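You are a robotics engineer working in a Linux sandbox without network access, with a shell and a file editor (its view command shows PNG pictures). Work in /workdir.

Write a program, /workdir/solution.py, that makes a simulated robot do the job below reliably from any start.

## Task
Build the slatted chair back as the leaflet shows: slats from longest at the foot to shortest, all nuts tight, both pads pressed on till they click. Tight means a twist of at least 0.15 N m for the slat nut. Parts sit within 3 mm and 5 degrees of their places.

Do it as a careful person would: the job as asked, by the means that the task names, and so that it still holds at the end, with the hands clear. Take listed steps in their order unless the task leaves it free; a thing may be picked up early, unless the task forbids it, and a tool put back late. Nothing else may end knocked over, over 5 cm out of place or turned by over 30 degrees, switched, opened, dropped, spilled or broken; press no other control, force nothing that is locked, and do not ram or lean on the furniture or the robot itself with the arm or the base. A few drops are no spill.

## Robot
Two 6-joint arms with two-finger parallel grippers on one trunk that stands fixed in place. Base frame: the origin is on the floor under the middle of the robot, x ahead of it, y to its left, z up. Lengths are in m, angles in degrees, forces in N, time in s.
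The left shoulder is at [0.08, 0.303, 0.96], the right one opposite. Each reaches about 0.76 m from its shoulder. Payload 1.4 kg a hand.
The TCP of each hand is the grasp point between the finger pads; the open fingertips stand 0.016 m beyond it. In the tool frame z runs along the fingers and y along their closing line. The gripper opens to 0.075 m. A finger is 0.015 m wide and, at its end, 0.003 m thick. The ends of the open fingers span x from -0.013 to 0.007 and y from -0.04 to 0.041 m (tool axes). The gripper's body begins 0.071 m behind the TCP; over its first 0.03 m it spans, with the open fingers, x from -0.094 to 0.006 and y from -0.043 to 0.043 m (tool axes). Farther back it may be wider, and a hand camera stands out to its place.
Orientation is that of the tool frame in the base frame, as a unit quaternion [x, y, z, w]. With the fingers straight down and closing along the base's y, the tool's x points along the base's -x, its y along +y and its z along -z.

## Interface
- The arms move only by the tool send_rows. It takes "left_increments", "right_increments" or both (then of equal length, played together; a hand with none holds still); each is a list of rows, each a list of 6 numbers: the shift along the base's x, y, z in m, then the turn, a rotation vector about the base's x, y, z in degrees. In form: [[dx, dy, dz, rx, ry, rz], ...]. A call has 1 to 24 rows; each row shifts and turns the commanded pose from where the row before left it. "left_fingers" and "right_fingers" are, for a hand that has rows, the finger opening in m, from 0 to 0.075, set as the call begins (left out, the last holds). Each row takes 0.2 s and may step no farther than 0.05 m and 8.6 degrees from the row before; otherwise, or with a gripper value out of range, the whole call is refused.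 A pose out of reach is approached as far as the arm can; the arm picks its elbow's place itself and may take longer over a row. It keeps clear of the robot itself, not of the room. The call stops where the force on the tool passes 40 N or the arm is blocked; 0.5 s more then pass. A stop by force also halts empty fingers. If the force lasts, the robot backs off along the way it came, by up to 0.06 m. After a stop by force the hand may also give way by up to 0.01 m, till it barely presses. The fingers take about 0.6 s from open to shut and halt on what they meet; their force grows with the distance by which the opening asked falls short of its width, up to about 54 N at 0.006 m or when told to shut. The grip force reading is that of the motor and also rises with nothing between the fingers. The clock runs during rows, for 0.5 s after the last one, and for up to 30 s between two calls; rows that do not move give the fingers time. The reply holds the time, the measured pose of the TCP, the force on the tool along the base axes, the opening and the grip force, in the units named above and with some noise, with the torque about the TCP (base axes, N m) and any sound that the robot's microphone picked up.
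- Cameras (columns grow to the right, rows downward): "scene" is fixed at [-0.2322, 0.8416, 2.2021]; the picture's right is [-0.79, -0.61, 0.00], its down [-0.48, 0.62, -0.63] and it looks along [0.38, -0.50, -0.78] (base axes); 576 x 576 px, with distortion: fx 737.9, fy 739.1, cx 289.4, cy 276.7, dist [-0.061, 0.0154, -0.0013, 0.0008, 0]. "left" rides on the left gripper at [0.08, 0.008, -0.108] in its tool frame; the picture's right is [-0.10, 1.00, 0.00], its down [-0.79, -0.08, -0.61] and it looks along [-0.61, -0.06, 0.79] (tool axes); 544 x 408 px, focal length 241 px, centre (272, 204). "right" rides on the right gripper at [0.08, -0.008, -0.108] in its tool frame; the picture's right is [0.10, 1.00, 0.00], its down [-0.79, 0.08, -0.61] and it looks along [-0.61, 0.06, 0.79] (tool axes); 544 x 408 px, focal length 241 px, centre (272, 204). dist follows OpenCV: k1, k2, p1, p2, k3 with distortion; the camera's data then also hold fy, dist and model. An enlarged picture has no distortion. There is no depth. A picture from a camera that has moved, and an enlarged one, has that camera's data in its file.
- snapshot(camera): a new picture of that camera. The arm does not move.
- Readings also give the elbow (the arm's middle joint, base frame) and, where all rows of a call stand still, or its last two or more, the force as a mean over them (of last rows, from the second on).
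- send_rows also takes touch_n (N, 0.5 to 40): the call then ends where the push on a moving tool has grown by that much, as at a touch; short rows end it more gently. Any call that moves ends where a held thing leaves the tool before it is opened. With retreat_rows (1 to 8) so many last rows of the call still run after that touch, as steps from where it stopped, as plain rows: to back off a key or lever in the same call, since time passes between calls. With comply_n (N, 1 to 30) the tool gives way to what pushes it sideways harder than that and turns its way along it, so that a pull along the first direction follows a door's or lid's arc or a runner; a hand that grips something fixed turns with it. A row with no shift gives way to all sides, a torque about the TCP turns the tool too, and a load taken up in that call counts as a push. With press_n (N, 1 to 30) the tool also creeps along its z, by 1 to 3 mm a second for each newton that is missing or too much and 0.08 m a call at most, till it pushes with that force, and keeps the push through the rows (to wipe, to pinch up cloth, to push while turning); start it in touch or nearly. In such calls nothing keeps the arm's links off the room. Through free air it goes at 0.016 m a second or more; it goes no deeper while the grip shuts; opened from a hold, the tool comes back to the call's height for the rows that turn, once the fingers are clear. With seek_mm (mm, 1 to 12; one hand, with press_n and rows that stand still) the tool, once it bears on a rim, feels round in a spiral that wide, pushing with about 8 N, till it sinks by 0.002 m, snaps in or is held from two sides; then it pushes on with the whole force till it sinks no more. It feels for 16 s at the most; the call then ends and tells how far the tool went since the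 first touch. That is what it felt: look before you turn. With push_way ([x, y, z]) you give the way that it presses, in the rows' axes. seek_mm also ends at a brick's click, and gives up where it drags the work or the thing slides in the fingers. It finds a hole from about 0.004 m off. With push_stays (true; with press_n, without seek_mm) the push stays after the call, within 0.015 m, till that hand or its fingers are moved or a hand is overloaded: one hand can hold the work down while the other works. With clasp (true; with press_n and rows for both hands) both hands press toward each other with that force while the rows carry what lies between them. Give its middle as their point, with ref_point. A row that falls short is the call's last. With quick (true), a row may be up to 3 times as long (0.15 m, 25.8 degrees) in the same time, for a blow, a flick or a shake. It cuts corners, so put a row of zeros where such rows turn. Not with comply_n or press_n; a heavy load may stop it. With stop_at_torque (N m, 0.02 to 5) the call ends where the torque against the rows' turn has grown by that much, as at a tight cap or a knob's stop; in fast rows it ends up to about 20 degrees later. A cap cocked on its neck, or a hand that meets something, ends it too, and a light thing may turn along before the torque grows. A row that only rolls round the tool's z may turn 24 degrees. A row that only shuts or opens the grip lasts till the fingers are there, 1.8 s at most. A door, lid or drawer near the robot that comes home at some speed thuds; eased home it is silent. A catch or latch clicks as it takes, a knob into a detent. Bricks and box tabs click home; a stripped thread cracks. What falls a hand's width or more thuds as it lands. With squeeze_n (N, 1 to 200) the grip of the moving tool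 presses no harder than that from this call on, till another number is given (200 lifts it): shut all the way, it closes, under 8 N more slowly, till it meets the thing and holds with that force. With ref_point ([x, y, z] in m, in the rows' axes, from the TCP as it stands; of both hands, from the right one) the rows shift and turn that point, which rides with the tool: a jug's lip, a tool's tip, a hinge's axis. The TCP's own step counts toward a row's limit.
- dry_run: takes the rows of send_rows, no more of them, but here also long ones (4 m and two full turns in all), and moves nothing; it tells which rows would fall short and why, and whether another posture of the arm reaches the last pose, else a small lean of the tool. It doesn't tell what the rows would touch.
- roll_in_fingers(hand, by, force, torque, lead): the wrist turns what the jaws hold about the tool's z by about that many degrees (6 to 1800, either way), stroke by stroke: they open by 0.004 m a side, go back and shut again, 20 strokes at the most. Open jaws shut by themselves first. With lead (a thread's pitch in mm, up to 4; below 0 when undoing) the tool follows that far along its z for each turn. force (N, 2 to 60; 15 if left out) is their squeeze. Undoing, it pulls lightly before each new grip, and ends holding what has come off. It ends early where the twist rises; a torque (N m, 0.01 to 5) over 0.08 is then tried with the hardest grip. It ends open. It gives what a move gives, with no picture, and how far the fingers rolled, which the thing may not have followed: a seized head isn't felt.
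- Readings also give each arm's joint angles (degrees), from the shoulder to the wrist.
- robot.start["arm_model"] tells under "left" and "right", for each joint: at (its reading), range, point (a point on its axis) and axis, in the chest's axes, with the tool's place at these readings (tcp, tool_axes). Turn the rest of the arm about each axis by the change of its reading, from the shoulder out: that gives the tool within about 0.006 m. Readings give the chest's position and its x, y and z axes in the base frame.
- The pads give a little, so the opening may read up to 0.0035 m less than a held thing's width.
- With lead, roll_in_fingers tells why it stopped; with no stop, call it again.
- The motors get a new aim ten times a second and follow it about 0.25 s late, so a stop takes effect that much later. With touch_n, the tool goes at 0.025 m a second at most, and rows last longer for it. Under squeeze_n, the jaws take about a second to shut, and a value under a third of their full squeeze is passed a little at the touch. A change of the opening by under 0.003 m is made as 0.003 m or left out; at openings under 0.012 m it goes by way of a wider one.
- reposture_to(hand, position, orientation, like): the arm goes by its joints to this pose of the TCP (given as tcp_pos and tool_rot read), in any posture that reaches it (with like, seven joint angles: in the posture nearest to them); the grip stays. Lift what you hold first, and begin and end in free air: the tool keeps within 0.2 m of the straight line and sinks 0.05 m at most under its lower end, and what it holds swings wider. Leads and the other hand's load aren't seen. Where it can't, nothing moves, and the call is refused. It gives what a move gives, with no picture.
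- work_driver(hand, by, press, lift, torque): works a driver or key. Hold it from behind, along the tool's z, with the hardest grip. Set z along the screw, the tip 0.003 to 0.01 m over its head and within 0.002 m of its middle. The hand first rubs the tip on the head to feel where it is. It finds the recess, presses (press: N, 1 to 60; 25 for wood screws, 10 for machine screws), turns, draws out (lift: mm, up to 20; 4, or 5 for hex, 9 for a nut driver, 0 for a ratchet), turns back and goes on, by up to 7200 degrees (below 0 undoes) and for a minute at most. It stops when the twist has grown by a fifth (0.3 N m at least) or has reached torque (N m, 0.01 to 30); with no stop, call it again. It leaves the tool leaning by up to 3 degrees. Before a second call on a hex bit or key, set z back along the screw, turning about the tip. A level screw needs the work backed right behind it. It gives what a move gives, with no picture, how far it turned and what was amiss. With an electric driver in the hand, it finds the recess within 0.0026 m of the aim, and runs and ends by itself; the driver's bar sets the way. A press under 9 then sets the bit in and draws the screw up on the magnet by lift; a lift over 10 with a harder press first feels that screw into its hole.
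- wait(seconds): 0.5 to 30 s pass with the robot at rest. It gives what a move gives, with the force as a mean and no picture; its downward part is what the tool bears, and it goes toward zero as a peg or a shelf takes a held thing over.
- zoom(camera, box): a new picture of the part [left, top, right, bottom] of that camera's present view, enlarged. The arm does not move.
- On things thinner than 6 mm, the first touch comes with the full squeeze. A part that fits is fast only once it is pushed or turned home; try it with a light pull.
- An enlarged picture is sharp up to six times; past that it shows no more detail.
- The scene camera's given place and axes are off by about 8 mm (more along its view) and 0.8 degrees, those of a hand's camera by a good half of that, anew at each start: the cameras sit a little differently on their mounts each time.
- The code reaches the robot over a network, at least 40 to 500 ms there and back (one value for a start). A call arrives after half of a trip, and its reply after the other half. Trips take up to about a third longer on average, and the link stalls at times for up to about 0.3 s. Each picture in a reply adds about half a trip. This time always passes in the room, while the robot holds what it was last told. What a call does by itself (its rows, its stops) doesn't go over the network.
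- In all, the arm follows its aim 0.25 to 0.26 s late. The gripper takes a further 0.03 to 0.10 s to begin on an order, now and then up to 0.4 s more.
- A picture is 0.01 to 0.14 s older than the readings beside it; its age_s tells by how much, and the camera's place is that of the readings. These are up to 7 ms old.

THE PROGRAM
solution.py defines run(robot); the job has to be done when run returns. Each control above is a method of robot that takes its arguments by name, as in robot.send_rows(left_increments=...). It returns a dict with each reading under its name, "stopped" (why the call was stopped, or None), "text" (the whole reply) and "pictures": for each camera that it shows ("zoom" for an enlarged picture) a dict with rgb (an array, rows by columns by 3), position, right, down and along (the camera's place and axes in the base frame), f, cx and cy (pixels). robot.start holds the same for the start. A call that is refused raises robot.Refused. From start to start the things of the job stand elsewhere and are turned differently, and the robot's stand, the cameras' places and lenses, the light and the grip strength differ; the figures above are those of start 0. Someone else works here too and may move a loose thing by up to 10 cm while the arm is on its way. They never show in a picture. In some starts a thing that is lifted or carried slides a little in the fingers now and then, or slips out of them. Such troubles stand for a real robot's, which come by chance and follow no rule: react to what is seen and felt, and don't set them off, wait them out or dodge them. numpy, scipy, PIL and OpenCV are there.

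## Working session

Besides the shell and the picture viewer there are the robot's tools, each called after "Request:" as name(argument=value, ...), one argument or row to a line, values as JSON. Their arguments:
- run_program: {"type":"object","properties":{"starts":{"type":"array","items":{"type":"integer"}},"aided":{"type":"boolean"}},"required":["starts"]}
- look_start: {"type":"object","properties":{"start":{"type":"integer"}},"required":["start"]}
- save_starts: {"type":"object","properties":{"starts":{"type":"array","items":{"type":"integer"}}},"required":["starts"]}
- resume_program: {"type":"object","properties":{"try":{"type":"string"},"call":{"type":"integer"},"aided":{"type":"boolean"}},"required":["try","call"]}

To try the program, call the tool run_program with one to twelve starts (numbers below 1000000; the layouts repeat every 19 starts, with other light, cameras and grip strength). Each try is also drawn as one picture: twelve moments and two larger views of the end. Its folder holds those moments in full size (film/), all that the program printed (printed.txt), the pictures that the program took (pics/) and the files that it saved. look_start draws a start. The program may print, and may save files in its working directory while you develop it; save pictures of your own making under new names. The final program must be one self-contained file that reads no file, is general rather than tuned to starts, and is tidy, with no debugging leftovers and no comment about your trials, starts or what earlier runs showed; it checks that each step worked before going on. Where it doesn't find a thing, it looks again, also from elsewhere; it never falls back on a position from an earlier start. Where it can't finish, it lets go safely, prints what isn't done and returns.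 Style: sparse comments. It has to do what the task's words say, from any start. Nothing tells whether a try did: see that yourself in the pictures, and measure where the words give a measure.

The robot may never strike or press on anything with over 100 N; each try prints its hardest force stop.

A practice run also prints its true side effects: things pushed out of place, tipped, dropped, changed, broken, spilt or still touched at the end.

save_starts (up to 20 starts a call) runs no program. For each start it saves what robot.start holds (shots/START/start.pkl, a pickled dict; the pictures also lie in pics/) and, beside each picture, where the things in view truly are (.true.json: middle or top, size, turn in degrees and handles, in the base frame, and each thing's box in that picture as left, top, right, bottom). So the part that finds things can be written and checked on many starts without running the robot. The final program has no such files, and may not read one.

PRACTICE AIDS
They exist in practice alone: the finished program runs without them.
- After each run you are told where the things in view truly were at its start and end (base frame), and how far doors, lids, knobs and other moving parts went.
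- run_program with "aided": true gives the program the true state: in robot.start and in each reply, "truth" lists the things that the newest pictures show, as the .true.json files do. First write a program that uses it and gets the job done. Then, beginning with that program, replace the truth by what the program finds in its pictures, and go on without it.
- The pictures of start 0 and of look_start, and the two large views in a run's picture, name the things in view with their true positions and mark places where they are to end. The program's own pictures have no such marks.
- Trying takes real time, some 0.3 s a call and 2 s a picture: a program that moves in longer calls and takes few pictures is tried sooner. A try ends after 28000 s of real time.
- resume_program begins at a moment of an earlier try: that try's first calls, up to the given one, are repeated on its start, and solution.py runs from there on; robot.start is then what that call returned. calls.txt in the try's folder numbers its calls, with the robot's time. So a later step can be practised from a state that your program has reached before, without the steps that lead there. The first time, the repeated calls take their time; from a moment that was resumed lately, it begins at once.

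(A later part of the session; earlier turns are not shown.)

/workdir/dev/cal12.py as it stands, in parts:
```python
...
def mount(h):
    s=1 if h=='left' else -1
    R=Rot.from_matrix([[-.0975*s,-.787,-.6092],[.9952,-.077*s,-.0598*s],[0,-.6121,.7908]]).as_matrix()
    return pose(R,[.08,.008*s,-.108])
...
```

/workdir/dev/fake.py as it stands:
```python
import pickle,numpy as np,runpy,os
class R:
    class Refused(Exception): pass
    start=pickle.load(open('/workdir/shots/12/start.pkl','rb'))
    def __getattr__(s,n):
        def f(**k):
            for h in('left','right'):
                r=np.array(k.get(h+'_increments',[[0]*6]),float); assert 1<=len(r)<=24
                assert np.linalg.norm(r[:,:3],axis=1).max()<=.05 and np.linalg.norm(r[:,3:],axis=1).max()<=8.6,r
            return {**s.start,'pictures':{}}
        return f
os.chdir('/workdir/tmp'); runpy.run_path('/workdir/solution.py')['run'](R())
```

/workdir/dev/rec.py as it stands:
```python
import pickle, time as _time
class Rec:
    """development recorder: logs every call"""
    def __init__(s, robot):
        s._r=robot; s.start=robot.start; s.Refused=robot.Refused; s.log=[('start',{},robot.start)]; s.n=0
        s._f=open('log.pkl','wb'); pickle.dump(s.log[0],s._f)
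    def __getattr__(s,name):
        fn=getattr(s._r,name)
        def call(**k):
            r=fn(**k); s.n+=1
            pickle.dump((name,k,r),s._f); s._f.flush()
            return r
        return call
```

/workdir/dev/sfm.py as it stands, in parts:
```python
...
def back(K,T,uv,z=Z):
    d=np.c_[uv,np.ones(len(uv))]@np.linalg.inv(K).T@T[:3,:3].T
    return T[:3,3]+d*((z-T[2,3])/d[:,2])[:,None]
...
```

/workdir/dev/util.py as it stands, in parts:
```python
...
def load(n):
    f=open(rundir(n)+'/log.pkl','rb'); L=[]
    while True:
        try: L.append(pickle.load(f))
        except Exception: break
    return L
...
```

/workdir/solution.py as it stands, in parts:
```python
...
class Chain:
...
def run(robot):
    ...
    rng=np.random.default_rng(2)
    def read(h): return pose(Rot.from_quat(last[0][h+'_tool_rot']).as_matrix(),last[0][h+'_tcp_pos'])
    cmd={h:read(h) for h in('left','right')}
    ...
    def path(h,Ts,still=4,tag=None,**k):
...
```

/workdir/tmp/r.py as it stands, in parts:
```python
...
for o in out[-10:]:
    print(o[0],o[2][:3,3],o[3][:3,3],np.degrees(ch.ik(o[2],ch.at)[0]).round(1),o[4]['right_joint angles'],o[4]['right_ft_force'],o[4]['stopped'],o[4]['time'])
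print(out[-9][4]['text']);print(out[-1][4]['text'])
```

```bash
cd /workdir
mkdir -p src; cat > src/a_math.py <<'EOF'
import itertools

import cv2
import numpy as np
from scipy.spatial import ConvexHull
from scipy.spatial.transform import Rotation

MM = 1e-3
DEG = np.pi / 180
UP = np.array([0., 0., 1.])


def rot(v):
    return cv2.Rodrigues(np.array(v, float))[0]


def rotvec(R):
    return Rotation.from_matrix(R).as_rotvec()


def unit(v):
    return v / (np.linalg.norm(v, axis=-1, keepdims=True) + 1e-12)


def pose(R=np.eye(3), p=(0, 0, 0)):
    T = np.eye(4)
    T[:3, :3], T[:3, 3] = R, p
    return T


def shift(x=0, y=0, z=0):
    return pose(p=np.array([x, y, z]) * MM)


def turn(x=0, y=0, z=0):
    return pose(rot(np.array([x, y, z]) * DEG))


def inv(T):
    return pose(T[:3, :3].T, -T[:3, :3].T @ T[:3, 3])


def move(T, P):
    return P @ T[:3, :3].T + T[:3, 3]


def nudge(T, x):
    """T shifted by x[:3] and turned about its own origin by x[3:], both in the parent's axes."""
    return pose(rot(x[3:6]) @ T[:3, :3], T[:3, 3] + x[:3])


def gap(A, B):
    """The nudge that takes B to A."""
    return np.r_[A[:3, 3] - B[:3, 3], rotvec(A[:3, :3] @ B[:3, :3].T)]


def norm(v):
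    return float(np.linalg.norm(v))


def heading(T):
    return np.arctan2(T[1, 0] - T[0, 1], T[0, 0] + T[1, 1]) / DEG


def slope(T):
    return np.arccos(np.clip(T[2, 2], -1, 1)) / DEG


def level(T):
    return pose(p=T[:3, 3]) @ turn(z=heading(T))


def down(yaw=0, tilt=0, lean=0):
    """Fingers down; tilt swings their tips forward, lean along the closing line."""
    return turn(z=yaw) @ turn(x=lean) @ turn(y=180 - tilt)


def spread(R, mm, deg):
    """Covariance of a pose from its deviations along the axes R."""
    B = np.kron(np.eye(2), R[:3, :3])
    return B @ np.diag(np.r_[np.ones(3) * mm * MM, np.ones(3) * deg * DEG] ** 2) @ B.T


EOF
cat > src/b_arm.py <<'EOF'
class Trouble(Exception):
    """A step did not work."""


class Chain:
    """The arm as its motors read it."""

    def __init__(self, start, hand):
        model, chest = start['arm_model'][hand], np.round(start['chest position'], 3)
        self.used = [j for j, axis in enumerate(model['axis']) if np.any(axis)]
        self.at = np.radians(model['at'])[self.used]
        self.low, self.high = np.radians(model['range'])[self.used].T
        self.point = np.array(model['point'])[self.used] + chest
        self.axis = unit(np.array(model['axis'])[self.used])
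        self.tool = pose(Rotation.from_matrix(np.array(model['tool_axes']).T).as_matrix(), model['tcp'] + chest)

    def forward(self, q, jacobian=False):
        R, t, points, axes = np.eye(3), np.zeros(3), [], []
        for p, a, angle in zip(self.point, self.axis, q - self.at):
            points.append(R @ p + t)
            axes.append(R @ a)
            R = R @ rot(a * angle)
            t = points[-1] - R @ p
        T = pose(R, t) @ self.tool
        if not jacobian:
            return T
        return T, np.c_[np.cross(axes, T[:3, 3] - points), axes].T

    def solve(self, T, q):
        for _ in range(25):
            F, J = self.forward(q, True)
            e = gap(T, F)
            if np.abs(e).max() < 1e-6:
                return q
            d = J.T @ np.linalg.solve(J @ J.T + 1e-7 * np.eye(6), e)
            q = q + d * min(1, .6 / np.abs(d).max())
            q[2] = max(q[2], 20 * DEG)
        return None


class Arm:
    BASE, JOINTS, MOUNT, SLACK = (slice(k, k + 6) for k in range(0, 24, 6))
    PRIOR = np.r_[[10 * MM] * 3, [1 * DEG] * 3, [2.5 * DEG] * 6, [6 * MM] * 3, [.7 * DEG] * 3,
                  np.array([.1, .02, .02, .03, .1, .1]) * DEG]

    def __init__(self, link, name):
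        self.link, self.name, self.chain = link, name, Chain(link.reply, name)
        self.side = 1 if name == 'left' else -1
        s = self.side
        axes = [[-.0975 * s, -.787, -.6092], [.9952, -.077 * s, -.0598 * s], [0, -.6121, .7908]]
        self.mount = pose(Rotation.from_matrix(axes).as_matrix(), [.08, .008 * s, -.108])
        self.eye = self.mount.copy()
        self.errors = np.zeros(24)
        self.errors[self.SLACK] = np.array([.12, 0, 0, 0, .12, .12]) * DEG
        self.q, self.aim = self.chain.at.copy(), self.chain.at.copy()
        self.play, self.way = np.zeros(6), np.zeros(6)
        self.bias, self.lag = np.zeros(6), np.array([.27, 1.1, .6, .55, .55, .5]) * DEG
        self.doubt = np.tile(np.diag([.3, .2]) ** 2, (6, 1, 1))
        self.held = self.grip = None
        self.read(link.reply)

    def read(self, reply):
        value = lambda key: np.array(reply[f'{self.name}_{key}'])
        q = np.radians(value('joint angles'))[self.chain.used]
        F, J = self.chain.forward(q, True)
        e = gap(pose(Rotation.from_quat(value('tool_rot')).as_matrix(), value('tcp_pos')), F)
        W = np.repeat([.12 * MM, .06 * DEG], 3) ** -2.
        q += np.linalg.solve((J.T * W) @ J + np.eye(6) / (.04 * DEG) ** 2, J.T @ (W * e))
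        self.play = np.clip(self.play + (q - self.q) / (.12 * DEG), -1, 1)
        self.q, self.width = q, float(value('gripper_width')) / MM
        self.force = np.array(reply.get(f'{self.name}_mean force', value('ft_force')))

    def camera(self, q=None, play=None, errors=None):
        x = self.errors if errors is None else errors
        q = self.q if q is None else q
        play = self.play if play is None else play
        flange = self.chain.forward(q + x[self.JOINTS] - x[self.SLACK] * play)
        return nudge(np.eye(4), x[self.BASE]) @ flange @ self.mount @ nudge(np.eye(4), x[self.MOUNT])

    def tool(self, q=None):
        return self.camera(q) @ inv(self.eye)

    def joints(self, T, near=None, margin=3):
        """The motor angles that truly put the tool at T; None if it is out of reach."""
        x, chain = self.errors, self.chain
        flange = inv(nudge(np.eye(4), x[self.BASE])) @ T @ self.eye @ inv(self.mount @ nudge(np.eye(4), x[self.MOUNT]))
        offset = x[self.JOINTS] - x[self.SLACK] * self.play
        if near is None:
            dx, dy = flange[:2, 3] - chain.point[0, :2]
            swing = -np.arctan2(dy, dx) / DEG
            roll = (heading(flange @ turn(y=180)) + swing + 180) % 360 - 180
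            near = np.radians([swing, 45, 75, 60, 90, roll])
        q = chain.solve(flange, near + offset)
        if q is None:
            return None
        q = q - offset
        inside = (q > chain.low + margin * DEG).all() and (q < chain.high - margin * DEG).all()
        return q if inside and q[2] > (24 + 2 * margin) * DEG else None

    def rows(self, aims):
        frames = [self.chain.forward(q) for q in [self.aim, *aims]]
        self.aim = np.array(aims[-1])
        return [(gap(B, A) / np.repeat([1, DEG], 3)).tolist() for A, B in zip(frames, frames[1:])]

    def send(self, aims, fingers=None, **options):
        if fingers is not None:
            options[f'{self.name}_fingers'] = float(np.clip(fingers * MM, 0, .075))
        return self.link.call('send_rows', **{f'{self.name}_increments': self.rows(aims)}, **options)

    def follow(self, path, still=3, pace=1., **options):
        """Run through the joint angles of path, aiming beyond them by as much as friction holds each joint back."""
        aims, last, aim = [], self.q, self.aim
        for q in path:
            moving = np.abs(q - last) > .04 * DEG
            self.way = np.where(moving, np.sign(q - last), self.way)
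            ahead = self.bias + self.lag * self.way * np.where(moving, 1, .5)
            for goal in (last + ahead, q + ahead):
                e = gap(self.chain.forward(goal), self.chain.forward(aim))
                size = max(norm(e[:3]) / (35 * MM), norm(e[3:]) / (7 * DEG), np.abs(goal - aim).max() / (12 * DEG))
                n = int(np.ceil(size / pace)) if goal is not None else 1
                aims += [aim + (goal - aim) * (k + 1) / n for k in range(n)]
                aim = goal
            last = q
        aims += [aim] * still
        for k in range(0, len(aims), 24):
            reply = self.send(aims[k:k + 24], **options)
            if reply['stopped']:
                break
        return reply
EOF
```

```text
(no output)
```

```bash
cd /workdir; python3 - <<'EOF'
s=open('src/b_arm.py').read()
s=s[:s.index('    def follow(')]
s+='''    def steps(self, a, b, mm, deg):
        e = gap(self.chain.forward(b), self.chain.forward(a))
        size = max(norm(e[:3]) / (mm * MM), norm(e[3:]) / (deg * DEG), np.abs(b - a).max() / (1.4 * deg * DEG))
        n = max(1, int(np.ceil(size)))
        return [a + (b - a) * (k + 1) / n for k in range(n)]

    def follow(self, path, still=3, speed=35, free=True, **options):
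        """Run through the joint angles of path, aiming beyond them by as much as friction holds each joint back."""
        aims, last = [self.aim], self.q
        for q in path:
            moving = np.abs(q - last) > .03 * DEG
            self.way = np.where(moving, np.sign(q - last), self.way)
            ahead = self.bias + self.lag * self.way * np.where(moving, 1, .6)
            if np.abs(last + ahead - aims[-1]).max() > .5 * DEG:
                aims += self.steps(aims[-1], last + ahead, 35, 7)
            aims += self.steps(aims[-1], q + ahead, speed, speed / 5)
            last = q
        aims, before = aims[1:] + aims[-1:] * still, self.q
        for k in range(0, len(aims), 24):
            reply = self.send(aims[k:k + 24], **options)
            if reply['stopped'] or 'out of reach' in reply['text']:
                self.forget()
                return reply
        if free and still > 1:
            self.learn(before if len(path) < 2 else path[-2])
        return reply

    def learn(self, before):
        """Update each joint's friction and sag from where it came to rest."""
        for j in np.where((self.q - before) * self.way > .1 * DEG)[0]:
            h, P = np.array([1, self.way[j]]), self.doubt[j] + np.diag([.04, .02]) ** 2
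            gain = P @ h / (h @ P @ h + .15 ** 2)
            self.doubt[j] = P - np.outer(gain, h @ P)
            miss = self.aim[j] - self.q[j] - self.bias[j] - self.lag[j] * self.way[j]
            self.bias[j] += gain[0] * miss
            self.lag[j] = np.clip(self.lag[j] + gain[1] * miss, .05 * DEG, 3 * DEG)

    def forget(self):
        """The robot has changed its own aim."""
        self.aim = self.q + self.bias
        self.doubt[:, 0, 0] += .6 ** 2


class Link:
    def __init__(self, robot):
        self.robot, self.reply = robot, robot.start
        self.arms = [Arm(self, name) for name in ('left', 'right')]

    def call(self, name, **arguments):
        self.reply = getattr(self.robot, name)(**arguments)
        for arm in self.arms:
            arm.read(self.reply)
        return self.reply


'''
open('src/b_arm.py','w').write(s)
EOF
cat > dev/e5.py <<'EOF'
def run(robot):
    robot=Rec(robot); link=Link(robot); L,R=link.arms
    rng=np.random.default_rng(2); f=open('notes.txt','w')
    np.set_printoptions(precision=2,suppress=True,linewidth=200)
    def say(a,tag,T=None):
        e=gap(a.tool(),T) if T is not None else np.zeros(6); r=link.reply
        print(tag,'t',r['time'],'p',a.tool()[:3,3]/MM,'err',e[:3]/MM,e[3:]/DEG,'aim-q',(a.aim-a.q)/DEG,'F',a.force,r[a.name+'_torque'],r['stopped'] or '',[l for l in r['text'].split('\n')[18:] if not l.startswith(('chest','right joints','left joints','right_'))],file=f,flush=True)
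    def go(a,T,tag,**k):
        a.follow([a.joints(T)],**k); say(a,tag,T)
    go(L,pose(p=[.3,.4,.92])@down(),'park')
    a=R
    for P,yaw in(([.39,-.2,.83],0),([.38,.02,.83],-40)):
        T0=pose(p=P)@down(yaw)
        go(a,shift(z=30)@T0,'top',fingers=0)
        for i in range(8):
            go(a,shift(*rng.uniform(-30,30,2),20)@T0,'top'); T=shift(*rng.uniform(-2,2,3))@T0
            go(a,shift(z=12)@T,'above'); go(a,T,'down',speed=6)
            for k in range(5):
                e=gap(T,a.tool())
                if norm(e[:2])<.3*MM: break
                J=a.chain.forward(a.q,True)[1]; q=a.q.copy(); q[3:5]+=np.linalg.solve(J[:2,3:5],e[:2])
                a.follow([q]); say(a,'  fine',T)
            T=shift(z=-4)@a.tool(); go(a,T,'  last4',speed=3)
        print('lag',a.lag/DEG,'bias',a.bias/DEG,file=f)
    T0=pose(p=[.30,-.1,.80])@down()
    go(a,shift(z=50)@T0,'top'); go(a,T0,'top')
    def raw(d,n,still,tag,**k):
        link.call('send_rows',right_increments=[[0,0,d*MM/max(n,1),0,0,0]]*n+[[0]*6]*still,**k)
        a.aim=a.chain.solve(shift(z=d)@a.chain.forward(a.aim),a.aim); say(a,tag)
    raw(-30,3,3,'near')
    for k in range(13):
        raw(-5,2,3,'press')
        if link.reply['stopped']: break
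    for k,tn in enumerate((3,6,10)):
        go(a,T0,'up');  link.call('reposture_to',hand='right',position=[.3,-.1,.79],orientation=[0,1,0,0]); a.aim=a.chain.solve(pose(p=[.3,-.1,.79])@down(),a.q); say(a,'repost')
        raw(0,0,4,'still')
        raw(-80,8,0,'touch',touch_n=tn); a.aim=a.q.copy(); raw(0,0,4,'still'); raw(30,3,4,'up30'); raw(-15,3,4,'down15')
    for p in (5,15,30):
        link.call('reposture_to',hand='right',position=[.3,-.1,.79],orientation=[0,1,0,0]); a.aim=a.chain.solve(pose(p=[.3,-.1,.79])@down(),a.q); raw(-25,3,3,'near')
        raw(0,0,16,'press_n',press_n=p); raw(0,0,4,'still'); a.aim=a.q.copy(); raw(30,3,4,'up30'); raw(-15,3,4,'down15')
    link.call('reposture_to',hand='right',position=[.3,-.1,.85],orientation=[0,1,0,0]); a.aim=a.chain.solve(pose(p=[.3,-.1,.85])@down(),a.q)
    a.errors[:18]=CAL; a.eye=a.mount@nudge(np.eye(4),a.errors[12:18])
    W=pose(p=[.395,-.072,.74])@turn(z=-90)@shift(30,0,0)
    G=W@shift(z=20)@down(0)
    go(a,shift(z=70)@G,'over',fingers=75); robot.snapshot(camera='right'); go(a,G,'at',speed=15); robot.snapshot(camera='right')
    a.follow([a.q],still=6,fingers=0,free=False); say(a,'grip'); print(a.width,file=f)
    for k in range(1,5): go(a,shift(z=6*k)@G,'lift',free=False)
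    robot.snapshot(camera='right')
    go(a,shift(z=2)@G,'down',free=False)
    for k in range(1,5): go(a,shift(-22*k,0,2)@G,'drag',free=False,speed=10)
    a.follow([a.q],still=4,fingers=75,free=False); go(a,shift(-88,0,80)@G,'up'); robot.snapshot(camera='right')
EOF
python3 - <<'EOF'
import pickle,numpy as np
x=pickle.load(open('/workdir/tmp/cal.pkl','rb'))['4_12','right']
open('/workdir/tmp/calline.py','w').write('CAL=%s\n'%np.r_[x[12:18],x[:6],x[6:12]].round(5).tolist())
EOF
cat src/a_math.py src/b_arm.py dev/rec.py tmp/calline.py dev/e5.py > solution.py; python3 dev/fake.py 2>&1 | tail -5; head -3 tmp/notes.txt
```

```text
    ~~~~~~~~^^^^^^^^^^^^^^^^^^^
  File "/workdir/solution.py", line 203, in follow
    moving = np.abs(q - last) > .03 * DEG
                    ~~^~~~~~
TypeError: unsupported operand type(s) for -: 'NoneType' and 'float'
park t 0.0 p [271.42  20.29 960.92] err [ -28.58 -379.71   40.92] [-0.22 -0.61 -0.69] aim-q [-67.45 -16.49  29.85 -13.84  -0.85 -66.99] F [-0.2 -0.5 -0.7] [-0.02, -0.01, 0.01]  []
top t 0.0 p [ 188.93 -530.24  959.64] err [-201.07 -330.24   99.64] [-0.75 -0.35 -0.61] aim-q [ 68.28  27.86 -12.06 -15.04  -0.73  67.9 ] F [-0.3 -0.4  1. ] [-0.01, 0.01, -0.01]  []
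top t 0.0 p [ 188.93 -530.24  959.64] err [-186.77 -318.15  109.64] [-0.75 -0.35 -0.61] aim-q [ 67.05  25.3   -5.66 -18.88  -0.73  66.67] F [-0.3 -0.4  1. ] [-0.01, 0.01, -0.01]  []
```

```bash
cd /workdir; cat > dev/fake.py <<'EOF'
import pickle,numpy as np,runpy,os,sys
os.chdir('/workdir/tmp'); G=runpy.run_path('/workdir/solution.py'); globals().update({k:G[k] for k in 'Chain pose nudge Rotation DEG'.split()})
class R:
    class Refused(Exception): pass
    start=pickle.load(open('/workdir/shots/12/start.pkl','rb'))
    def __init__(s):
        s.ch={h:Chain(s.start,h) for h in('left','right')}; s.q={h:c.at.copy() for h,c in s.ch.items()}; s.t=0
    def __getattr__(s,n):
        def f(**k):
            out={**s.start}
            for h,c in s.ch.items():
                r=np.array(k.get(h+'_increments',[[0]*6]),float); assert 1<=len(r)<=24
                assert np.linalg.norm(r[:,:3],axis=1).max()<=.05 and np.linalg.norm(r[:,3:],axis=1).max()<=8.6,r
                T=c.forward(s.q[h]); s.t+=.1*len(r)
                if n=='reposture_to' and k['hand']==h: T=pose(Rotation.from_quat(k['orientation']).as_matrix(),k['position'])
                for row in r:
                    T=nudge(T,row*np.repeat([1,DEG],3)); s.q[h]=c.solve(T,s.q[h]); assert s.q[h] is not None,T
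                out.update({h+'_tcp_pos':T[:3,3],h+'_tool_rot':Rotation.from_matrix(T[:3,:3]).as_quat(),h+'_joint angles':np.insert(s.q[h]/DEG,2,0),'time':round(s.t,1)})
            return out
        return f
G['run'](R())
EOF
sed -i 's/\[.38,.02,.83\]/[.35,0,.83]/' dev/e5.py
cat src/a_math.py src/b_arm.py dev/rec.py tmp/calline.py dev/e5.py > solution.py; python3 dev/fake.py 2>&1 | tail -5; tail -3 tmp/notes.txt
```

```text
    ~~~~~~~~^^^^^^^^^^^^^^^^^^^
  File "/workdir/solution.py", line 203, in follow
    moving = np.abs(q - last) > .03 * DEG
                    ~~^~~~~~
TypeError: unsupported operand type(s) for -: 'NoneType' and 'float'
still t 86.1 p [ 300.15 -100.21  764.99] err [0. 0. 0.] [0. 0. 0.] aim-q [-0. -0.  0. -0. -0.  0.] F [-0.3 -0.4  1. ] [-0.01, 0.01, -0.01]  []
up30 t 86.9 p [ 300.15 -100.21  794.99] err [0. 0. 0.] [0. 0. 0.] aim-q [ 0.  0. -0.  0.  0. -0.] F [-0.3 -0.4  1. ] [-0.01, 0.01, -0.01]  []
down15 t 87.7 p [ 300.15 -100.21  779.99] err [0. 0. 0.] [0. 0. 0.] aim-q [ 0.  0.  0. -0.  0. -0.] F [-0.3 -0.4  1. ] [-0.01, 0.01, -0.01]  []
```

```bash
cd /workdir; sed -i 's/G=W@shift(z=20)@down(0)/G=W@shift(z=20)@down(180)/; s/@shift(30,0,0)/@shift(22,0,0)/' dev/e5.py
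cat src/a_math.py src/b_arm.py dev/rec.py tmp/calline.py dev/e5.py > solution.py; python3 dev/fake.py 2>&1 | tail -5; tail -1 tmp/notes.txt
```

```text
up t 98.5 p [306.26 -93.01 840.44] err [-0.74  0.99  0.44] [ 0.08  0.   -0.01] aim-q [-0.  0. -0.  0.  0. -0.] F [-0.3 -0.4  1. ] [-0.01, 0.01, -0.01]  []
```

Request:
run_program(
  starts=[12],
  aided=true,
)

```text
start 12: the program ran to its end; ended at 367 s after 214 calls; force stops 0; side effects: none; picture: runs/009_start12/film.png
truly, at the start (base frame, m): backrest spine middle [0.395, -0.072, 0.764], turned -90.0 degrees; rubber buffer middle [0.312, -0.371, 0.746], turned 12.0 degrees; extra long slat middle [0.395, 0.163, 0.778], turned -90.0 degrees; rubber buffer middle [0.346, -0.312, 0.746], turned 100.0 degrees; long slat middle [0.395, 0.373, 0.774], turned -90.0 degrees; rubber buffer middle [0.352, -0.433, 0.752], turned 17.0 degrees; medium slat middle [0.395, 0.303, 0.772], turned -90.0 degrees; rubber buffer middle [0.395, -0.503, 0.755], turned -90.0 degrees; short slat middle [0.395, 0.233, 0.769], turned -90.0 degrees; slat nut middle [0.458, -0.311, 0.762], turned -90.0 degrees; slat nut middle [0.458, -0.375, 0.762], turned -90.0 degrees; slat nut middle [0.458, -0.439, 0.762], turned -90.0 degrees; slat nut middle [0.458, -0.503, 0.762], turned -90.0 degrees; lumbar pad middle [0.532, -0.347, 0.763], turned 0.0 degrees; lumbar pad middle [0.532, -0.467, 0.763], turned 0.0 degrees; slat board middle [0.395, 0.268, 0.753], turned -90.0 degrees
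truly, at the end (base frame, m): backrest spine middle [0.322, -0.068, 0.764], turned -89.0 degrees; rubber buffer middle [0.312, -0.371, 0.746], turned 12.0 degrees; extra long slat middle [0.395, 0.163, 0.778], turned -90.0 degrees; rubber buffer middle [0.346, -0.312, 0.746], turned 100.0 degrees; long slat middle [0.395, 0.373, 0.774], turned -90.0 degrees; rubber buffer middle [0.352, -0.433, 0.752], turned 17.0 degrees; medium slat middle [0.395, 0.303, 0.772], turned -90.0 degrees; rubber buffer middle [0.395, -0.503, 0.755], turned -90.0 degrees; short slat middle [0.395, 0.233, 0.769], turned -90.0 degrees; slat nut middle [0.458, -0.311, 0.762], turned -90.0 degrees; slat nut middle [0.458, -0.375, 0.762], turned -90.0 degrees; slat nut middle [0.458, -0.439, 0.762], turned -90.0 degrees; lumbar pad middle [0.532, -0.347, 0.763], turned 0.0 degrees; lumbar pad middle [0.532, -0.467, 0.763], turned 0.0 degrees; slat board middle [0.395, 0.268, 0.753], turned -90.0 degrees; buffer board middle [0.47, -0.407, 0.751], turned -90.0 degrees
```

```bash
cd /workdir; cat runs/009_start12/notes.txt | sed 's/  */ /g; s/\[ /[/g' | cut -c1-260 | awk 'NR<45 || /lag/'
```

```text
park t 3.6 p [298.51 402.48 918.1 ] err [-1.49 2.48 -1.9 ] [-0.02 0.12 0.2 ] aim-q [0.39 -1.21 0.26 -0.22 -0.43 -0.01] F [1.75 0.79 0.25] [0.01, 0.05, 0.01] []
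top t 7.5 p [384.79 -195.99 858.1 ] err [-5.21 4.01 -1.9 ] [0.67 0.51 0.47] aim-q [-0.32 1.44 -1.68 -0.12 0.4 0.38] F [-2.32 -0.26 -0.29] [0.01, 0.03, 0.01] []
top t 9.2 p [376.63 -212.5 847.28] err [0.93 -0.41 -2.72] [-0.15 0.3 -0.42] aim-q [-0.11 -1.67 0.54 -0.13 0.55 -0.61] F [1.98 0.87 -0.34] [0.0, 0.03, 0.0] []
above t 10.8 p [395.73 -203.91 841.51] err [4.47 -2.28 -0.89] [-0.02 -0.19 -0.38] aim-q [0.12 0.69 -0.64 0.67 0.23 0.28] F [-1.97 -0.76 0.28] [0.06, -0.04, 0.0] []
down t 12.8 p [390.36 -203.7 830.72] err [-0.9 -2.07 0.32] [-0.14 0.27 -0.28] aim-q [0.26 1.06 0.5 -0.46 0.17 0.32] F [0.04 -0.34 0.79] [0.02, 0.04, 0.03] []
 fine t 14.5 p [390.45 -203.68 830.87] err [-0.81 -2.05 0.47] [-0.14 0.27 -0.28] aim-q [0.16 0.5 0.25 -0.65 -0.26 0.18] F [-0.92 -0.29 0.48] [-0.01, 0.02, -0.02] []
 fine t 15.9 p [390.49 -203.67 830.8 ] err [-0.77 -2.04 0.4 ] [-0.14 0.27 -0.28] aim-q [-0.02 0.49 0.2 -0.58 -0.64 0.13] F [-0.75 -0.15 0.64] [-0.02, 0.0, 0.02] []
 fine t 17.5 p [390.42 -203.69 830.87] err [-0.84 -2.06 0.47] [-0.14 0.28 -0.28] aim-q [0.03 0.52 0.19 -0.59 -0.63 0.14] F [-0.32 -0.25 0.54] [-0.04, 0.02, 0.0] []
 fine t 19.1 p [390.39 -203.7 830.78] err [-0.87 -2.07 0.38] [-0.14 0.26 -0.28] aim-q [0.04 0.52 0.16 -0.55 -0.63 0.15] F [-0.13 -0.15 0.44] [0.0, 0.03, 0.0] []
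 fine t 20.9 p [390.49 -203.67 830.64] err [-0.77 -2.04 0.24] [-0.13 0.23 -0.29] aim-q [-0.06 0.51 0.17 -0.54 -0.62 0.11] F [-0.43 -0.43 0.4 ] [-0.02, 0.01, -0.01] []
 last4 t 22.8 p [390.18 -203.54 827.05] err [-0.31 0.13 0.41] [0. -0.02 0.02] aim-q [-0. 1.14 0.45 -0.3 0.04 0.13] F [-0.05 -0.46 0.8 ] [-0.02, 0.02, -0.02] []
top t 24.4 p [409.46 -216.32 854.52] err [5.75 2.41 4.52] [0.14 -0.97 -0.33] aim-q [-0.13 -1.57 0.18 0.37 -0.11 -0.85] F [-0.24 0.47 -0.87] [-0.02, -0.03, -0.03] []
above t 26.0 p [390.5 -202.36 843.04] err [2.28 -1.46 0.41] [-0.04 -0.11 0.2 ] aim-q [0.1 -1.83 1.1 -0.48 -0.1 0.52] F [2.28 0.3 -0.32] [-0.05, 0.0, -0.02] []
down t 28.0 p [387.87 -201.19 830.62] err [-0.35 -0.29 -0.01] [-0.17 0.36 -0.21] aim-q [0.12 0.79 1.11 -0.84 -0.07 0.2 ] F [0.14 -0.04 0.82] [0.02, 0.07, 0.02] []
 fine t 29.8 p [387.86 -201.19 830.69] err [-0.36 -0.29 0.06] [-0.17 0.36 -0.21] aim-q [0.06 0.44 0.6 -0.61 -0.08 0.12] F [0.21 -0.23 0.67] [-0.01, 0.02, 0.02] []
 fine t 31.2 p [387.79 -201.12 830.69] err [-0.43 -0.22 0.06] [-0.17 0.36 -0.19] aim-q [0.02 0.42 0.6 -0.61 -0.08 0.14] F [0.25 -0.18 0.53] [0.02, 0.02, 0.02] []
 fine t 32.6 p [387.71 -201.12 830.61] err [-0.51 -0.22 -0.02] [-0.17 0.38 -0.19] aim-q [0.05 0.41 0.59 -0.61 -0.05 0.11] F [0.29 -0.07 0.55] [0.0, 0.03, 0.05] []
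 fine t 34.0 p [387.74 -201.11 830.3 ] err [-0.48 -0.21 -0.33] [-0.16 0.34 -0.19] aim-q [0.05 0.42 0.53 -0.52 0.08 0.11] F [0.71 0.13 0.54] [-0.02, 0.04, -0.01] []
 fine t 35.4 p [387.59 -201.07 830.22] err [-0.63 -0.17 -0.41] [-0.17 0.37 -0.18] aim-q [0.03 0.42 0.59 -0.64 0.08 0.11] F [0.78 0.03 0.56] [-0.04, 0.04, 0.0] []
 last4 t 37.3 p [386.29 -201.42 825.75] err [-1.3 -0.35 -0.46] [0.01 -0.05 0. ] aim-q [0.06 1.22 0.33 -0.18 0.15 0.18] F [0.14 -0.21 1.5 ] [-0.02, 0.0, 0.01] []
top t 38.9 p [395. -221.62 854.1 ] err [1.26 -0.63 4.1 ] [0.09 -0.8 0.33] aim-q [0.13 -0.83 -0.68 0.6 -0.2 -0.2 ] F [0.13 0.09 -0.91] [0.01, -0.01, -0.04] []
above t 40.5 p [388.52 -203.98 839.67] err [-1.21 -4.65 -2.02] [-0.19 0.44 0.33] aim-q [0.44 0.95 0.36 -0.39 0.01 1.02] F [0.09 -0.08 1.05] [0.0, 0.02, 0.0] []
down t 42.2 p [389.14 -201.29 829.45] err [-0.59 -1.97 -0.24] [-0.15 0.29 -0.06] aim-q [0.46 0.96 0.64 -0.66 -0. 0.75] F [-0.03 -0.34 0.49] [-0.01, 0.02, 0.01] []
 fine t 43.6 p [389.81 -201.12 829.65] err [0.08 -1.79 -0.04] [-0.09 0.05 -0.06] aim-q [0.27 0.66 0.29 -0.51 -0.58 0.42] F [0.68 -0.08 0.51] [-0.04, 0.01, 0.02] []
 fine t 45.2 p [389.79 -201.06 829.43] err [0.06 -1.74 -0.26] [-0.08 0.04 -0.06] aim-q [0.2 0.54 0.32 -0.52 -0.63 0.41] F [-0.01 -0.17 0.4 ] [-0.01, -0.02, 0.01] []
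 fine t 46.8 p [389.71 -201.06 829.35] err [-0.02 -1.74 -0.34] [-0.09 0.05 -0.06] aim-q [0.24 0.54 0.35 -0.58 -0.59 0.42] F [-0.37 0.05 0.55] [-0.03, 0.03, -0.02] []
 fine t 48.5 p [389.52 -200.94 829.3 ] err [-0.21 -1.62 -0.39] [-0.11 0.13 -0.03] aim-q [0.21 0.51 0.41 -0.67 -0.59 0.44] F [-0.47 -0.81 0.47] [-0.02, 0.02, 0.01] []
 fine t 50.1 p [389.64 -200.8 829.09] err [-0.09 -1.48 -0.6 ] [-0.1 0.09 -0.01] aim-q [0.22 0.54 0.34 -0.56 -0.52 0.41] F [-0.91 -0.42 0.6 ] [-0.01, 0.03, 0.03] []
 last4 t 51.9 p [390.39 -200.6 827.25] err [0.75 0.2 2.16] [0.03 -0.12 -0. ] aim-q [0.27 1.2 0.9 -0.83 0.08 0.43] F [0.1 0.08 0.88] [0.01, 0.05, 0.01] []
top t 53.7 p [397.15 -171.17 850.91] err [-0.84 0.78 0.91] [0.02 -0.28 0.01] aim-q [0.09 1.52 -1.06 0.74 -0.05 0.43] F [-2. -0.61 0.33] [-0.01, -0.02, 0.0] []
above t 55.4 p [388.36 -198.22 840.94] err [-2.37 2.21 0.19] [-0.1 0.11 -0. ] aim-q [-0.2 -1.06 0.21 -0.57 -0.2 -0.65] F [2.5 0.68 -0.34] [-0.05, 0.03, -0.02] []
down t 57.4 p [390.74 -198.89 828.81] err [0. 1.54 0.06] [-0.1 0.1 0.23] aim-q [-0.36 1.03 0.76 -0.79 -0. -0.58] F [-0.06 0.28 0.72] [-0.01, 0.01, 0.0] []
 fine t 59.0 p [389.23 -200.53 829.15] err [-1.5 -0.09 0.41] [-0.6 0.41 0.25] aim-q [-0.17 0.71 0.26 0.22 0.51 -0.31] F [-0.69 -0.32 0.32] [0.0, -0.03, 0.0] []
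 fine t 60.7 p [390.09 -200.83 828.95] err [-0.64 -0.4 0.2 ] [-0.73 0.19 0.25] aim-q [-0.24 0.69 0.27 -0.81 0.47 -0.34] F [-1.88 -0.48 0.27] [0.03, 0.02, -0.01] []
 fine t 62.1 p [390.8 -200.62 828.83] err [0.06 -0.19 0.08] [-0.68 0.03 0.25] aim-q [-0.15 0.68 0.3 -0.72 -0.02 -0.45] F [-0.82 -0.51 0.3 ] [-0.04, 0.02, 0.03] []
 last4 t 63.9 p [392.54 -200.15 824.87] err [1.74 0.47 0.04] [0.1 -0.38 0. ] aim-q [0.03 1.17 0.62 -0.39 0.18 -0.22] F [-0.5 -0.03 1.03] [-0.03, 0.04, 0.01] []
top t 65.5 p [383.17 -200.29 849.16] err [2.41 -0.96 -0.84] [-0.46 -0.71 0.1 ] aim-q [0.02 -1.19 0.44 1.1 -0.58 0.41] F [2.02 0.42 -0.37] [0.01, -0.02, -0.01] []
above t 67.2 p [392.19 -198.34 840.53] err [0.63 0.56 -0.74] [-0.44 -0.04 0.21] aim-q [-0.16 0.88 -0.51 0.64 -0.45 -0.28] F [-2.49 -0.23 0.06] [-0.02, -0.03, -0.01] []
down t 69.0 p [391.94 -199.18 829.64] err [0.38 -0.29 0.37] [-0.37 -0.26 0.09] aim-q [-0.28 1.2 0.51 -0.48 -0.64 -0.45] F [0.05 0.22 0.79] [-0.04, 0.07, -0.03] []
 fine t 70.6 p [390. -199.71 829.82] err [-1.57 -0.81 0.55] [-0.49 0.17 0.1 ] aim-q [-0.15 0.66 0.24 0.37 -0.41 -0.27] F [-1.07 -0.49 0.5 ] [-0.02, 0.0, 0.01] []
 fine t 72.2 p [391.6 -199.34 829.72] err [0.03 -0.44 0.45] [-0.39 -0.19 0.08] aim-q [-0.08 0.65 0.34 -0.65 -0.28 -0.2 ] F [-0.32 0.4 0.64] [0.02, -0.01, 0.01] []
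 fine t 73.6 p [391.52 -199.36 829.64] err [-0.04 -0.46 0.37] [-0.4 -0.17 0.08] aim-q [-0.13 0.64 0.29 -0.38 -0.36 -0.22] F [-0.64 0.17 0.55] [0.0, 0.01, -0.06] []
 fine t 75.1 p [392.88 -198.99 829.16] err [1.32 -0.09 -0.11] [-0.31 -0.5 0.08] aim-q [-0.18 0.63 0.27 -0.25 -0.35 -0.27] F [-0.41 -0.08 0.74] [-0.04, 0.03, 0.02] []
 fine t 76.7 p [391.6 -199.34 829.43] err [0.04 -0.44 0.15] [-0.39 -0.2 0.08] aim-q [-0.2 0.65 0.3 0.6 -0.36 -0.24] F [-0.49 -0.03 0.43] [-0.05, -0.03, 0.0] []
lag [0.2 1.21 0.59 0.5 0.42 0.45] bias [-0.08 -0.09 -0.15 0.16 -0.02 -0.06]
lag [0.16 1.2 0.62 0.57 0.38 0.54] bias [-0.14 -0.25 -0.16 0.21 -0.14 -0.04]
```

```bash
cd /workdir; cat runs/009_start12/notes.txt | sed 's/  */ /g; s/\[ /[/g; s/err \[0. 0. 0.\] \[0. 0. 0.\]//' | cut -c1-330 | tail -n 67
```

```text
lag [0.16 1.2 0.62 0.57 0.38 0.54] bias [-0.14 -0.25 -0.16 0.21 -0.14 -0.04]
top t 238.7 p [303.43 -100.56 849.7 ] err [3.43 -0.56 -0.3 ] [0.09 -0.1 0.02] aim-q [0.12 -1.84 0.99 -0.35 0.01 -0.09] F [1.93 1.39 -0.17] [0.0, 0.03, -0.01] []
top t 240.5 p [300.99 -100.67 796.04] err [0.99 -0.67 -3.96] [-0.16 0.25 -0.12] aim-q [0.04 0.07 0.78 -0. 0.1 0.4 ] F [0.33 -0.26 0.24] [-0.04, 0.06, 0.03] []
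near t 242.3 p [301.7 -100.09 769.73]  aim-q [0.08 0.83 0.71 -0.36 0.11 0.31] F [0.07 -0.22 1.1 ] [0.0, -0.01, -0.02] []
press t 243.9 p [301.52 -100.22 764.8 ]  aim-q [0.04 1.01 0.46 -0.14 0.1 0.3 ] F [-0.15 0. 0.91] [0.01, 0.02, 0.01] []
press t 245.5 p [301.94 -99.99 758.99]  aim-q [0.12 0.84 0.52 -0.02 0.08 0.32] F [0.51 0.15 1.03] [0.01, 0.04, -0.03] []
press t 247.2 p [301.59 -100.24 755.14]  aim-q [0.09 1.06 0.48 -0.26 0.11 0.31] F [0.29 -0.11 4.19] [-0.04, -0.03, 0.01] []
press t 248.8 p [301.55 -99.98 754.9 ]  aim-q [-0. 1.83 0.6 -1.14 0.09 0.28] F [-0.01 -0.98 7.75] [-0.02, -0.05, -0.01] []
press t 250.4 p [301.57 -99.96 754.43]  aim-q [-0. 2.58 0.69 -1.99 0.12 0.28] F [0.05 -1.26 10.87] [-0.05, -0.11, 0.02] []
press t 252.0 p [301.5 -99.82 754.03]  aim-q [-0.02 3.35 0.75 -2.82 0.12 0.21] F [-0.37 -1.57 13.52] [0.0, -0.08, 0.01] []
press t 253.6 p [301.31 -99.93 753.67]  aim-q [-0.03 4.15 0.78 -3.69 0.11 0.2 ] F [-0.6 -2.31 16.94] [-0.03, -0.09, 0.0] []
press t 255.3 p [301.34 -99.87 753.22]  aim-q [-0.03 4.74 1.12 -4.88 0.13 0.2 ] F [-0.56 -2.43 20.75] [-0.03, -0.16, 0.03] []
press t 256.9 p [301.62 -99.68 752.71]  aim-q [0.02 5.34 1.42 -5.98 0.23 0.29] F [-0.15 -2.81 23.81] [-0.07, -0.13, 0.02] []
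press t 258.5 p [301.42 -99.34 752.31]  aim-q [0.16 5.9 1.79 -7.24 0.45 0.41] F [-0.61 -3.08 27.17] [-0.07, -0.17, 0.0] []
press t 260.1 p [301.26 -99.31 751.57]  aim-q [0.13 6.47 2.07 -8.38 0.49 0.4 ] F [-0.11 -2.81 30.99] [-0.06, -0.18, 0.02] []
press t 261.8 p [300.08 -99.73 749.63]  aim-q [0.18 6.92 2.11 -9.31 0.6 0.41] F [-0.3 -3.32 32.11] [-0.06, -0.22, -0.02] []
press t 263.4 p [299.6 -100.06 748.31]  aim-q [0.17 7.28 2.51 -10.63 0.6 0.41] F [-0.53 -3.84 34.27] [-0.06, -0.2, -0.04] []
up t 265.4 p [304.99 -96.94 803.55] err [4.99 3.06 3.55] [0.74 -0.56 -0.09] aim-q [0.3 -1.55 0.19 0.69 0.53 -0.31] F [0.15 -0.15 -0.62] [0.0, 0.01, 0.0] []
repost t 266.2 p [302.72 -98.53 797.43]  aim-q [0.24 1.04 0.52 -0.85 0.37 0.14] F [0. -0.8 1.4] [0.03, 0.03, 0.04] []
still t 267.6 p [303.03 -98.31 796.67]  aim-q [0.25 0.92 0.51 -0.67 0.3 0.14] F [-0.09 -0.64 0.82] [0.01, 0.04, 0.04] []
touch t 270.4 p [303.17 -98.21 755.74]  aim-q [0.25 7.67 0.74 -7.72 0.39 0.15] F [-0.3 -0.4 1.4] [-0.01, -0.04, 0.03] stopped in row 5 (right hand): the force on the tool changed by as much as was asked; the commanded pose now lies on the row's line, as far along as the tool got ["stopped in row 5 (right hand): the force on the 
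still t 271.8 p [303.14 -98.23 755.88]  aim-q [-0. 0. 0.03 -0.07 -0. -0. ] F [-0.12 -0.25 1.29] [0.03, -0.02, 0.01] []
up30 t 273.8 p [298.05 -101.8 778.21]  aim-q [0.01 -1.01 -0.76 0.53 0. 0. ] F [-0.02 -0.06 -0.93] [0.02, -0.05, -0.04] []
down15 t 275.9 p [303.66 -97.86 776.3 ]  aim-q [0. 1.05 -0.06 -0.57 0.02 -0. ] F [-0.89 -0.78 0.84] [-0.03, 0.01, -0.03] []
up t 277.5 p [301.54 -99.17 802.19] err [1.54 0.83 2.19] [0.44 -0.12 -0.31] aim-q [0.17 -1.37 -0.09 0.64 0.41 0.26] F [0.35 -0.27 -1.07] [0.0, 0.0, -0.01] []
repost t 278.3 p [303.76 -97.62 797.69]  aim-q [0.14 0.95 0.75 -0.87 0.3 -0.24] F [0.7 -0.2 1.5] [0.0, 0.03, 0.0] []
still t 279.7 p [303.54 -97.77 796.24]  aim-q [0.14 0.75 0.66 -0.65 0.3 -0.24] F [0.2 -0.04 0.94] [0.0, 0.04, -0.02] []
touch t 282.5 p [303.56 -97.75 755.74]  aim-q [0.12 7.51 1.01 -7.95 0.38 -0.25] F [-0.4 -0.2 2.9] [-0.03, -0.03, -0.01] stopped in row 6 (right hand): the force on the tool changed by as much as was asked; the commanded pose now lies on the row's line, as far along as the tool got ["stopped in row 6 (right hand): the force on th
still t 283.9 p [303.57 -97.74 755.8 ]  aim-q [0. 0.01 -0. -0.01 0. 0. ] F [-0.23 -0.23 0.79] [0.0, 0.01, 0.0] []
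up30 t 285.9 p [298.16 -101.52 775.92]  aim-q [0.01 -1.35 -0.87 0.9 0. 0.01] F [-0.05 -0.09 -1.39] [-0.01, -0.03, 0.01] []
down15 t 288.0 p [303.01 -98.03 774.17]  aim-q [-0.05 0.67 -0.11 -0.49 -0.03 -0.01] F [-0.48 -0.58 0.7 ] [-0.01, 0.03, 0.02] []
up t 289.6 p [297.04 -102.14 800.3 ] err [-2.96 -2.14 0.3 ] [0.23 0.18 -0.32] aim-q [0.24 -0.89 -1.26 1.07 0.5 -0.37] F [-0.09 -0.05 -1.39] [0.04, -0.02, -0.03] []
repost t 290.4 p [297.21 -102.02 793.92]  aim-q [0.13 0.91 -0.45 -0.74 0.29 -0.06] F [-1.3 -0.7 0.3] [0.02, 0.04, 0.02] []
still t 291.8 p [298.19 -101.33 793.71]  aim-q [0.11 0.9 -0.45 -0.45 0.29 -0.07] F [-0.9 -0.74 0.48] [0.01, 0.04, 0.01] []
touch t 294.7 p [303.95 -97.3 755.87]  aim-q [0.09 7.61 0.91 -7.72 0.31 -0.15] F [1.1 0.6 1.4] [-0.02, 0.0, -0.01] stopped in row 6 (right hand): the force on the tool changed by as much as was asked; the commanded pose now lies on the row's line, as far along as the tool got ["stopped in row 6 (right hand): the force on the too
still t 296.1 p [303.96 -97.29 755.94]  aim-q [0. 0.01 -0. -0.01 0. 0. ] F [-0.15 -0.37 1.25] [0.0, -0.04, -0.03] []
up30 t 298.1 p [298.21 -101.32 776.45]  aim-q [0.02 -1.25 -0.93 0.83 0.03 0.08] F [-0.05 -0.34 -1.09] [0.03, 0.01, 0.02] []
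down15 t 300.1 p [303.79 -97.42 774.36]  aim-q [0.04 0.75 -0.21 -0.28 0.01 0.08] F [-0.65 -0.48 0.69] [0.0, -0.01, -0.02] []
near t 302.8 p [303.5 -97.59 771.45]  aim-q [0.13 0.95 0.43 -0.52 0.27 -0.14] F [-0.22 -0.32 0.83] [-0.02, 0.02, -0.01] []
press_n t 306.6 p [304.47 -96.91 755.16]  aim-q [0.11 -1.64 -0. 2.63 0.28 -0.14] F [-0.24 -0.31 4.9 ] [0.03, -0.09, -0.02] []
still t 308.0 p [304.47 -96.91 755.16]  aim-q [0.11 -1.64 -0. 2.63 0.28 -0.14] F [-0.12 -0.24 6.65] [-0.01, -0.06, 0.01] []
up30 t 310.0 p [296.99 -102.14 768.89]  aim-q [0.04 -2.36 -1.19 1.65 0. 0.07] F [0.7 0.38 -1.37] [0.02, 0.02, -0.03] []
down15 t 312.0 p [302.31 -98.43 766.98]  aim-q [-0.03 -0.31 -0.49 0.47 -0.01 -0.01] F [-0.54 -0.27 0.76] [0.02, 0.04, -0.03] []
near t 314.7 p [303.99 -97.24 771.92]  aim-q [0.05 1.06 0.42 -0.44 0.28 -0.16] F [0.34 0.12 0.76] [0.01, 0.05, 0.01] []
press_n t 318.5 p [303.1 -97.79 753.81]  aim-q [0.05 -1.86 -0.09 2.59 0.27 -0.16] F [-0.64 -1.26 11.49] [0.0, -0.07, -0.01] []
still t 319.9 p [303.06 -97.82 753.78]  aim-q [0.05 -1.87 -0.08 2.57 0.29 -0.16] F [-1.15 -1.81 15.6 ] [-0.03, -0.11, -0.03] []
up30 t 321.9 p [302.33 -98.33 756.41]  aim-q [0. -4.09 -1.25 5.15 -0.01 0. ] F [0.78 0.63 0.88] [0.0, 0.02, 0.02] []
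down15 t 323.9 p [302.84 -97.97 755.09]  aim-q [0.11 -2.08 -0.57 2.63 -0.01 0.04] F [0.48 0.06 5.65] [-0.02, 0.01, 0.0] []
near t 326.9 p [303.86 -97.26 771.36]  aim-q [0.06 0.85 0.59 -0.59 0.29 -0.16] F [-0.21 -0.29 0.98] [-0.03, 0.05, -0.01] []
press_n t 330.7 p [303.92 -96.64 752.1 ]  aim-q [0.12 -3.12 1.48 1.24 0.57 -0.03] F [-0.66 -2.14 18.93] [-0.08, -0.15, 0.02] []
still t 332.2 p [303.85 -96.63 752.08]  aim-q [0.13 -3.13 1.49 1.22 0.59 -0.03] F [-0.9 -3.02 30.32] [-0.1, -0.21, -0.03] []
up30 t 334.2 p [303.85 -96.38 754.5 ]  aim-q [0.04 -3.7 -1.77 6.03 0.08 0.08] F [1.77 0. 12.89] [-0.05, -0.05, 0.0] []
down15 t 336.2 p [303.63 -96.54 753.2 ]  aim-q [0.04 -1.74 -1.1 3.34 0.08 0.08] F [0.33 -1.55 19.73] [-0.08, -0.1, -0.01] []
over t 341.3 p [394.29 -98.57 830.09] err [-0.71 -4.57 0.09] [0.23 0.45 -0.57] aim-q [0.5 1.21 -1.21 0.84 0.57 -0.31] F [-1.82 -1.52 0.02] [0.04, 0.0, 0.01] []
at t 343.9 p [395.04 -94.57 761.16] err [0.04 -0.57 1.16] [-0.19 0.34 0.13] aim-q [0.28 0.85 1.02 -1. 0.42 0.43] F [0.06 -0.28 0.83] [0.01, 0.03, 0.0] []
grip t 346.2 p [394.71 -94.75 761.3 ]  aim-q [0.16 0.51 0.4 -0.3 0.24 0.16] F [1.63 0.48 1.56] [-0.06, 0.4, -0.13] []
55.9
lift t 347.9 p [394.36 -94.99 762.84] err [-0.64 -0.99 -3.16] [-0.21 0.36 0.02] aim-q [0.31 -1.86 0.8 0.81 0.43 0.54] F [3.44 2.33 -2.35] [-0.13, 0.32, -0.12] []
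lift t 349.5 p [394.03 -95.22 763.19] err [-0.97 -1.22 -8.81] [-0.26 0.42 -0.01] aim-q [0.27 -2.55 -0.9 1.7 0.41 0.48] F [0.84 0.05 -7.77] [-0.07, 0.01, -0.02] []
lift t 351.1 p [393.39 -95.64 763.77] err [-1.61 -1.64 -14.23] [-0.37 0.57 -0.1 ] aim-q [0.27 -3.22 -1.17 2.45 0.56 0.39] F [0. -0.42 -8.63] [0.01, -0.09, -0.06] []
lift t 352.8 p [392.73 -95.94 764.49] err [-2.27 -1.94 -19.51] [-0.43 0.74 -0.11] aim-q [0.19 -3.84 -1.47 3.21 0.59 -0.44] F [1.07 0.5 -9.01] [0.06, -0.11, -0.1] []
down t 354.7 p [393.21 -95.35 761.35] err [-1.79 -1.35 -0.65] [-0.32 0.59 -0.16] aim-q [0.23 0.68 0.93 -1.16 0.48 -0.33] F [-1.54 -0.77 1.6 ] [0.16, -0.38, -0.04] []
drag t 356.7 p [388.41 -93.69 763.95] err [15.41 0.31 1.95] [0.28 -2.65 -0.31] aim-q [1.01 -1.6 1.77 0.93 -1.31 0.91] F [5.46 0.02 -0.29] [0.01, 0.31, -0.04] []
drag t 358.9 p [364.64 -91.61 762.73] err [13.64 2.39 0.73] [0.65 -3. 0.3 ] aim-q [0.64 -1.27 0.89 1.93 -1.95 1.15] F [4.15 0.48 -1.24] [-0.05, 0.2, -0.01] []
drag t 361.2 p [340.92 -91.89 762.22] err [11.92 2.11 0.22] [0.63 -1.9 -0.19] aim-q [0.91 -1.68 1.52 2.13 -1.08 0.92] F [5.08 1.4 -1.4 ] [-0.06, 0.24, -0.06] []
drag t 363.4 p [319.68 -90.35 761.78] err [12.68 3.65 -0.22] [1.13 -2.32 0.09] aim-q [0.89 -1.47 1.1 1.65 -1.55 1.18] F [5.11 1.14 -1.14] [-0.09, 0.23, -0.01] []
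up t 367.3 p [307.26 -95.18 842.68] err [0.26 -1.18 2.68] [0.07 0.01 -0.09] aim-q [0.43 -0.9 -0.61 0.29 -0.41 0.56] F [0.17 -0.13 -0.93] [-0.02, -0.02, 0.03] []
```

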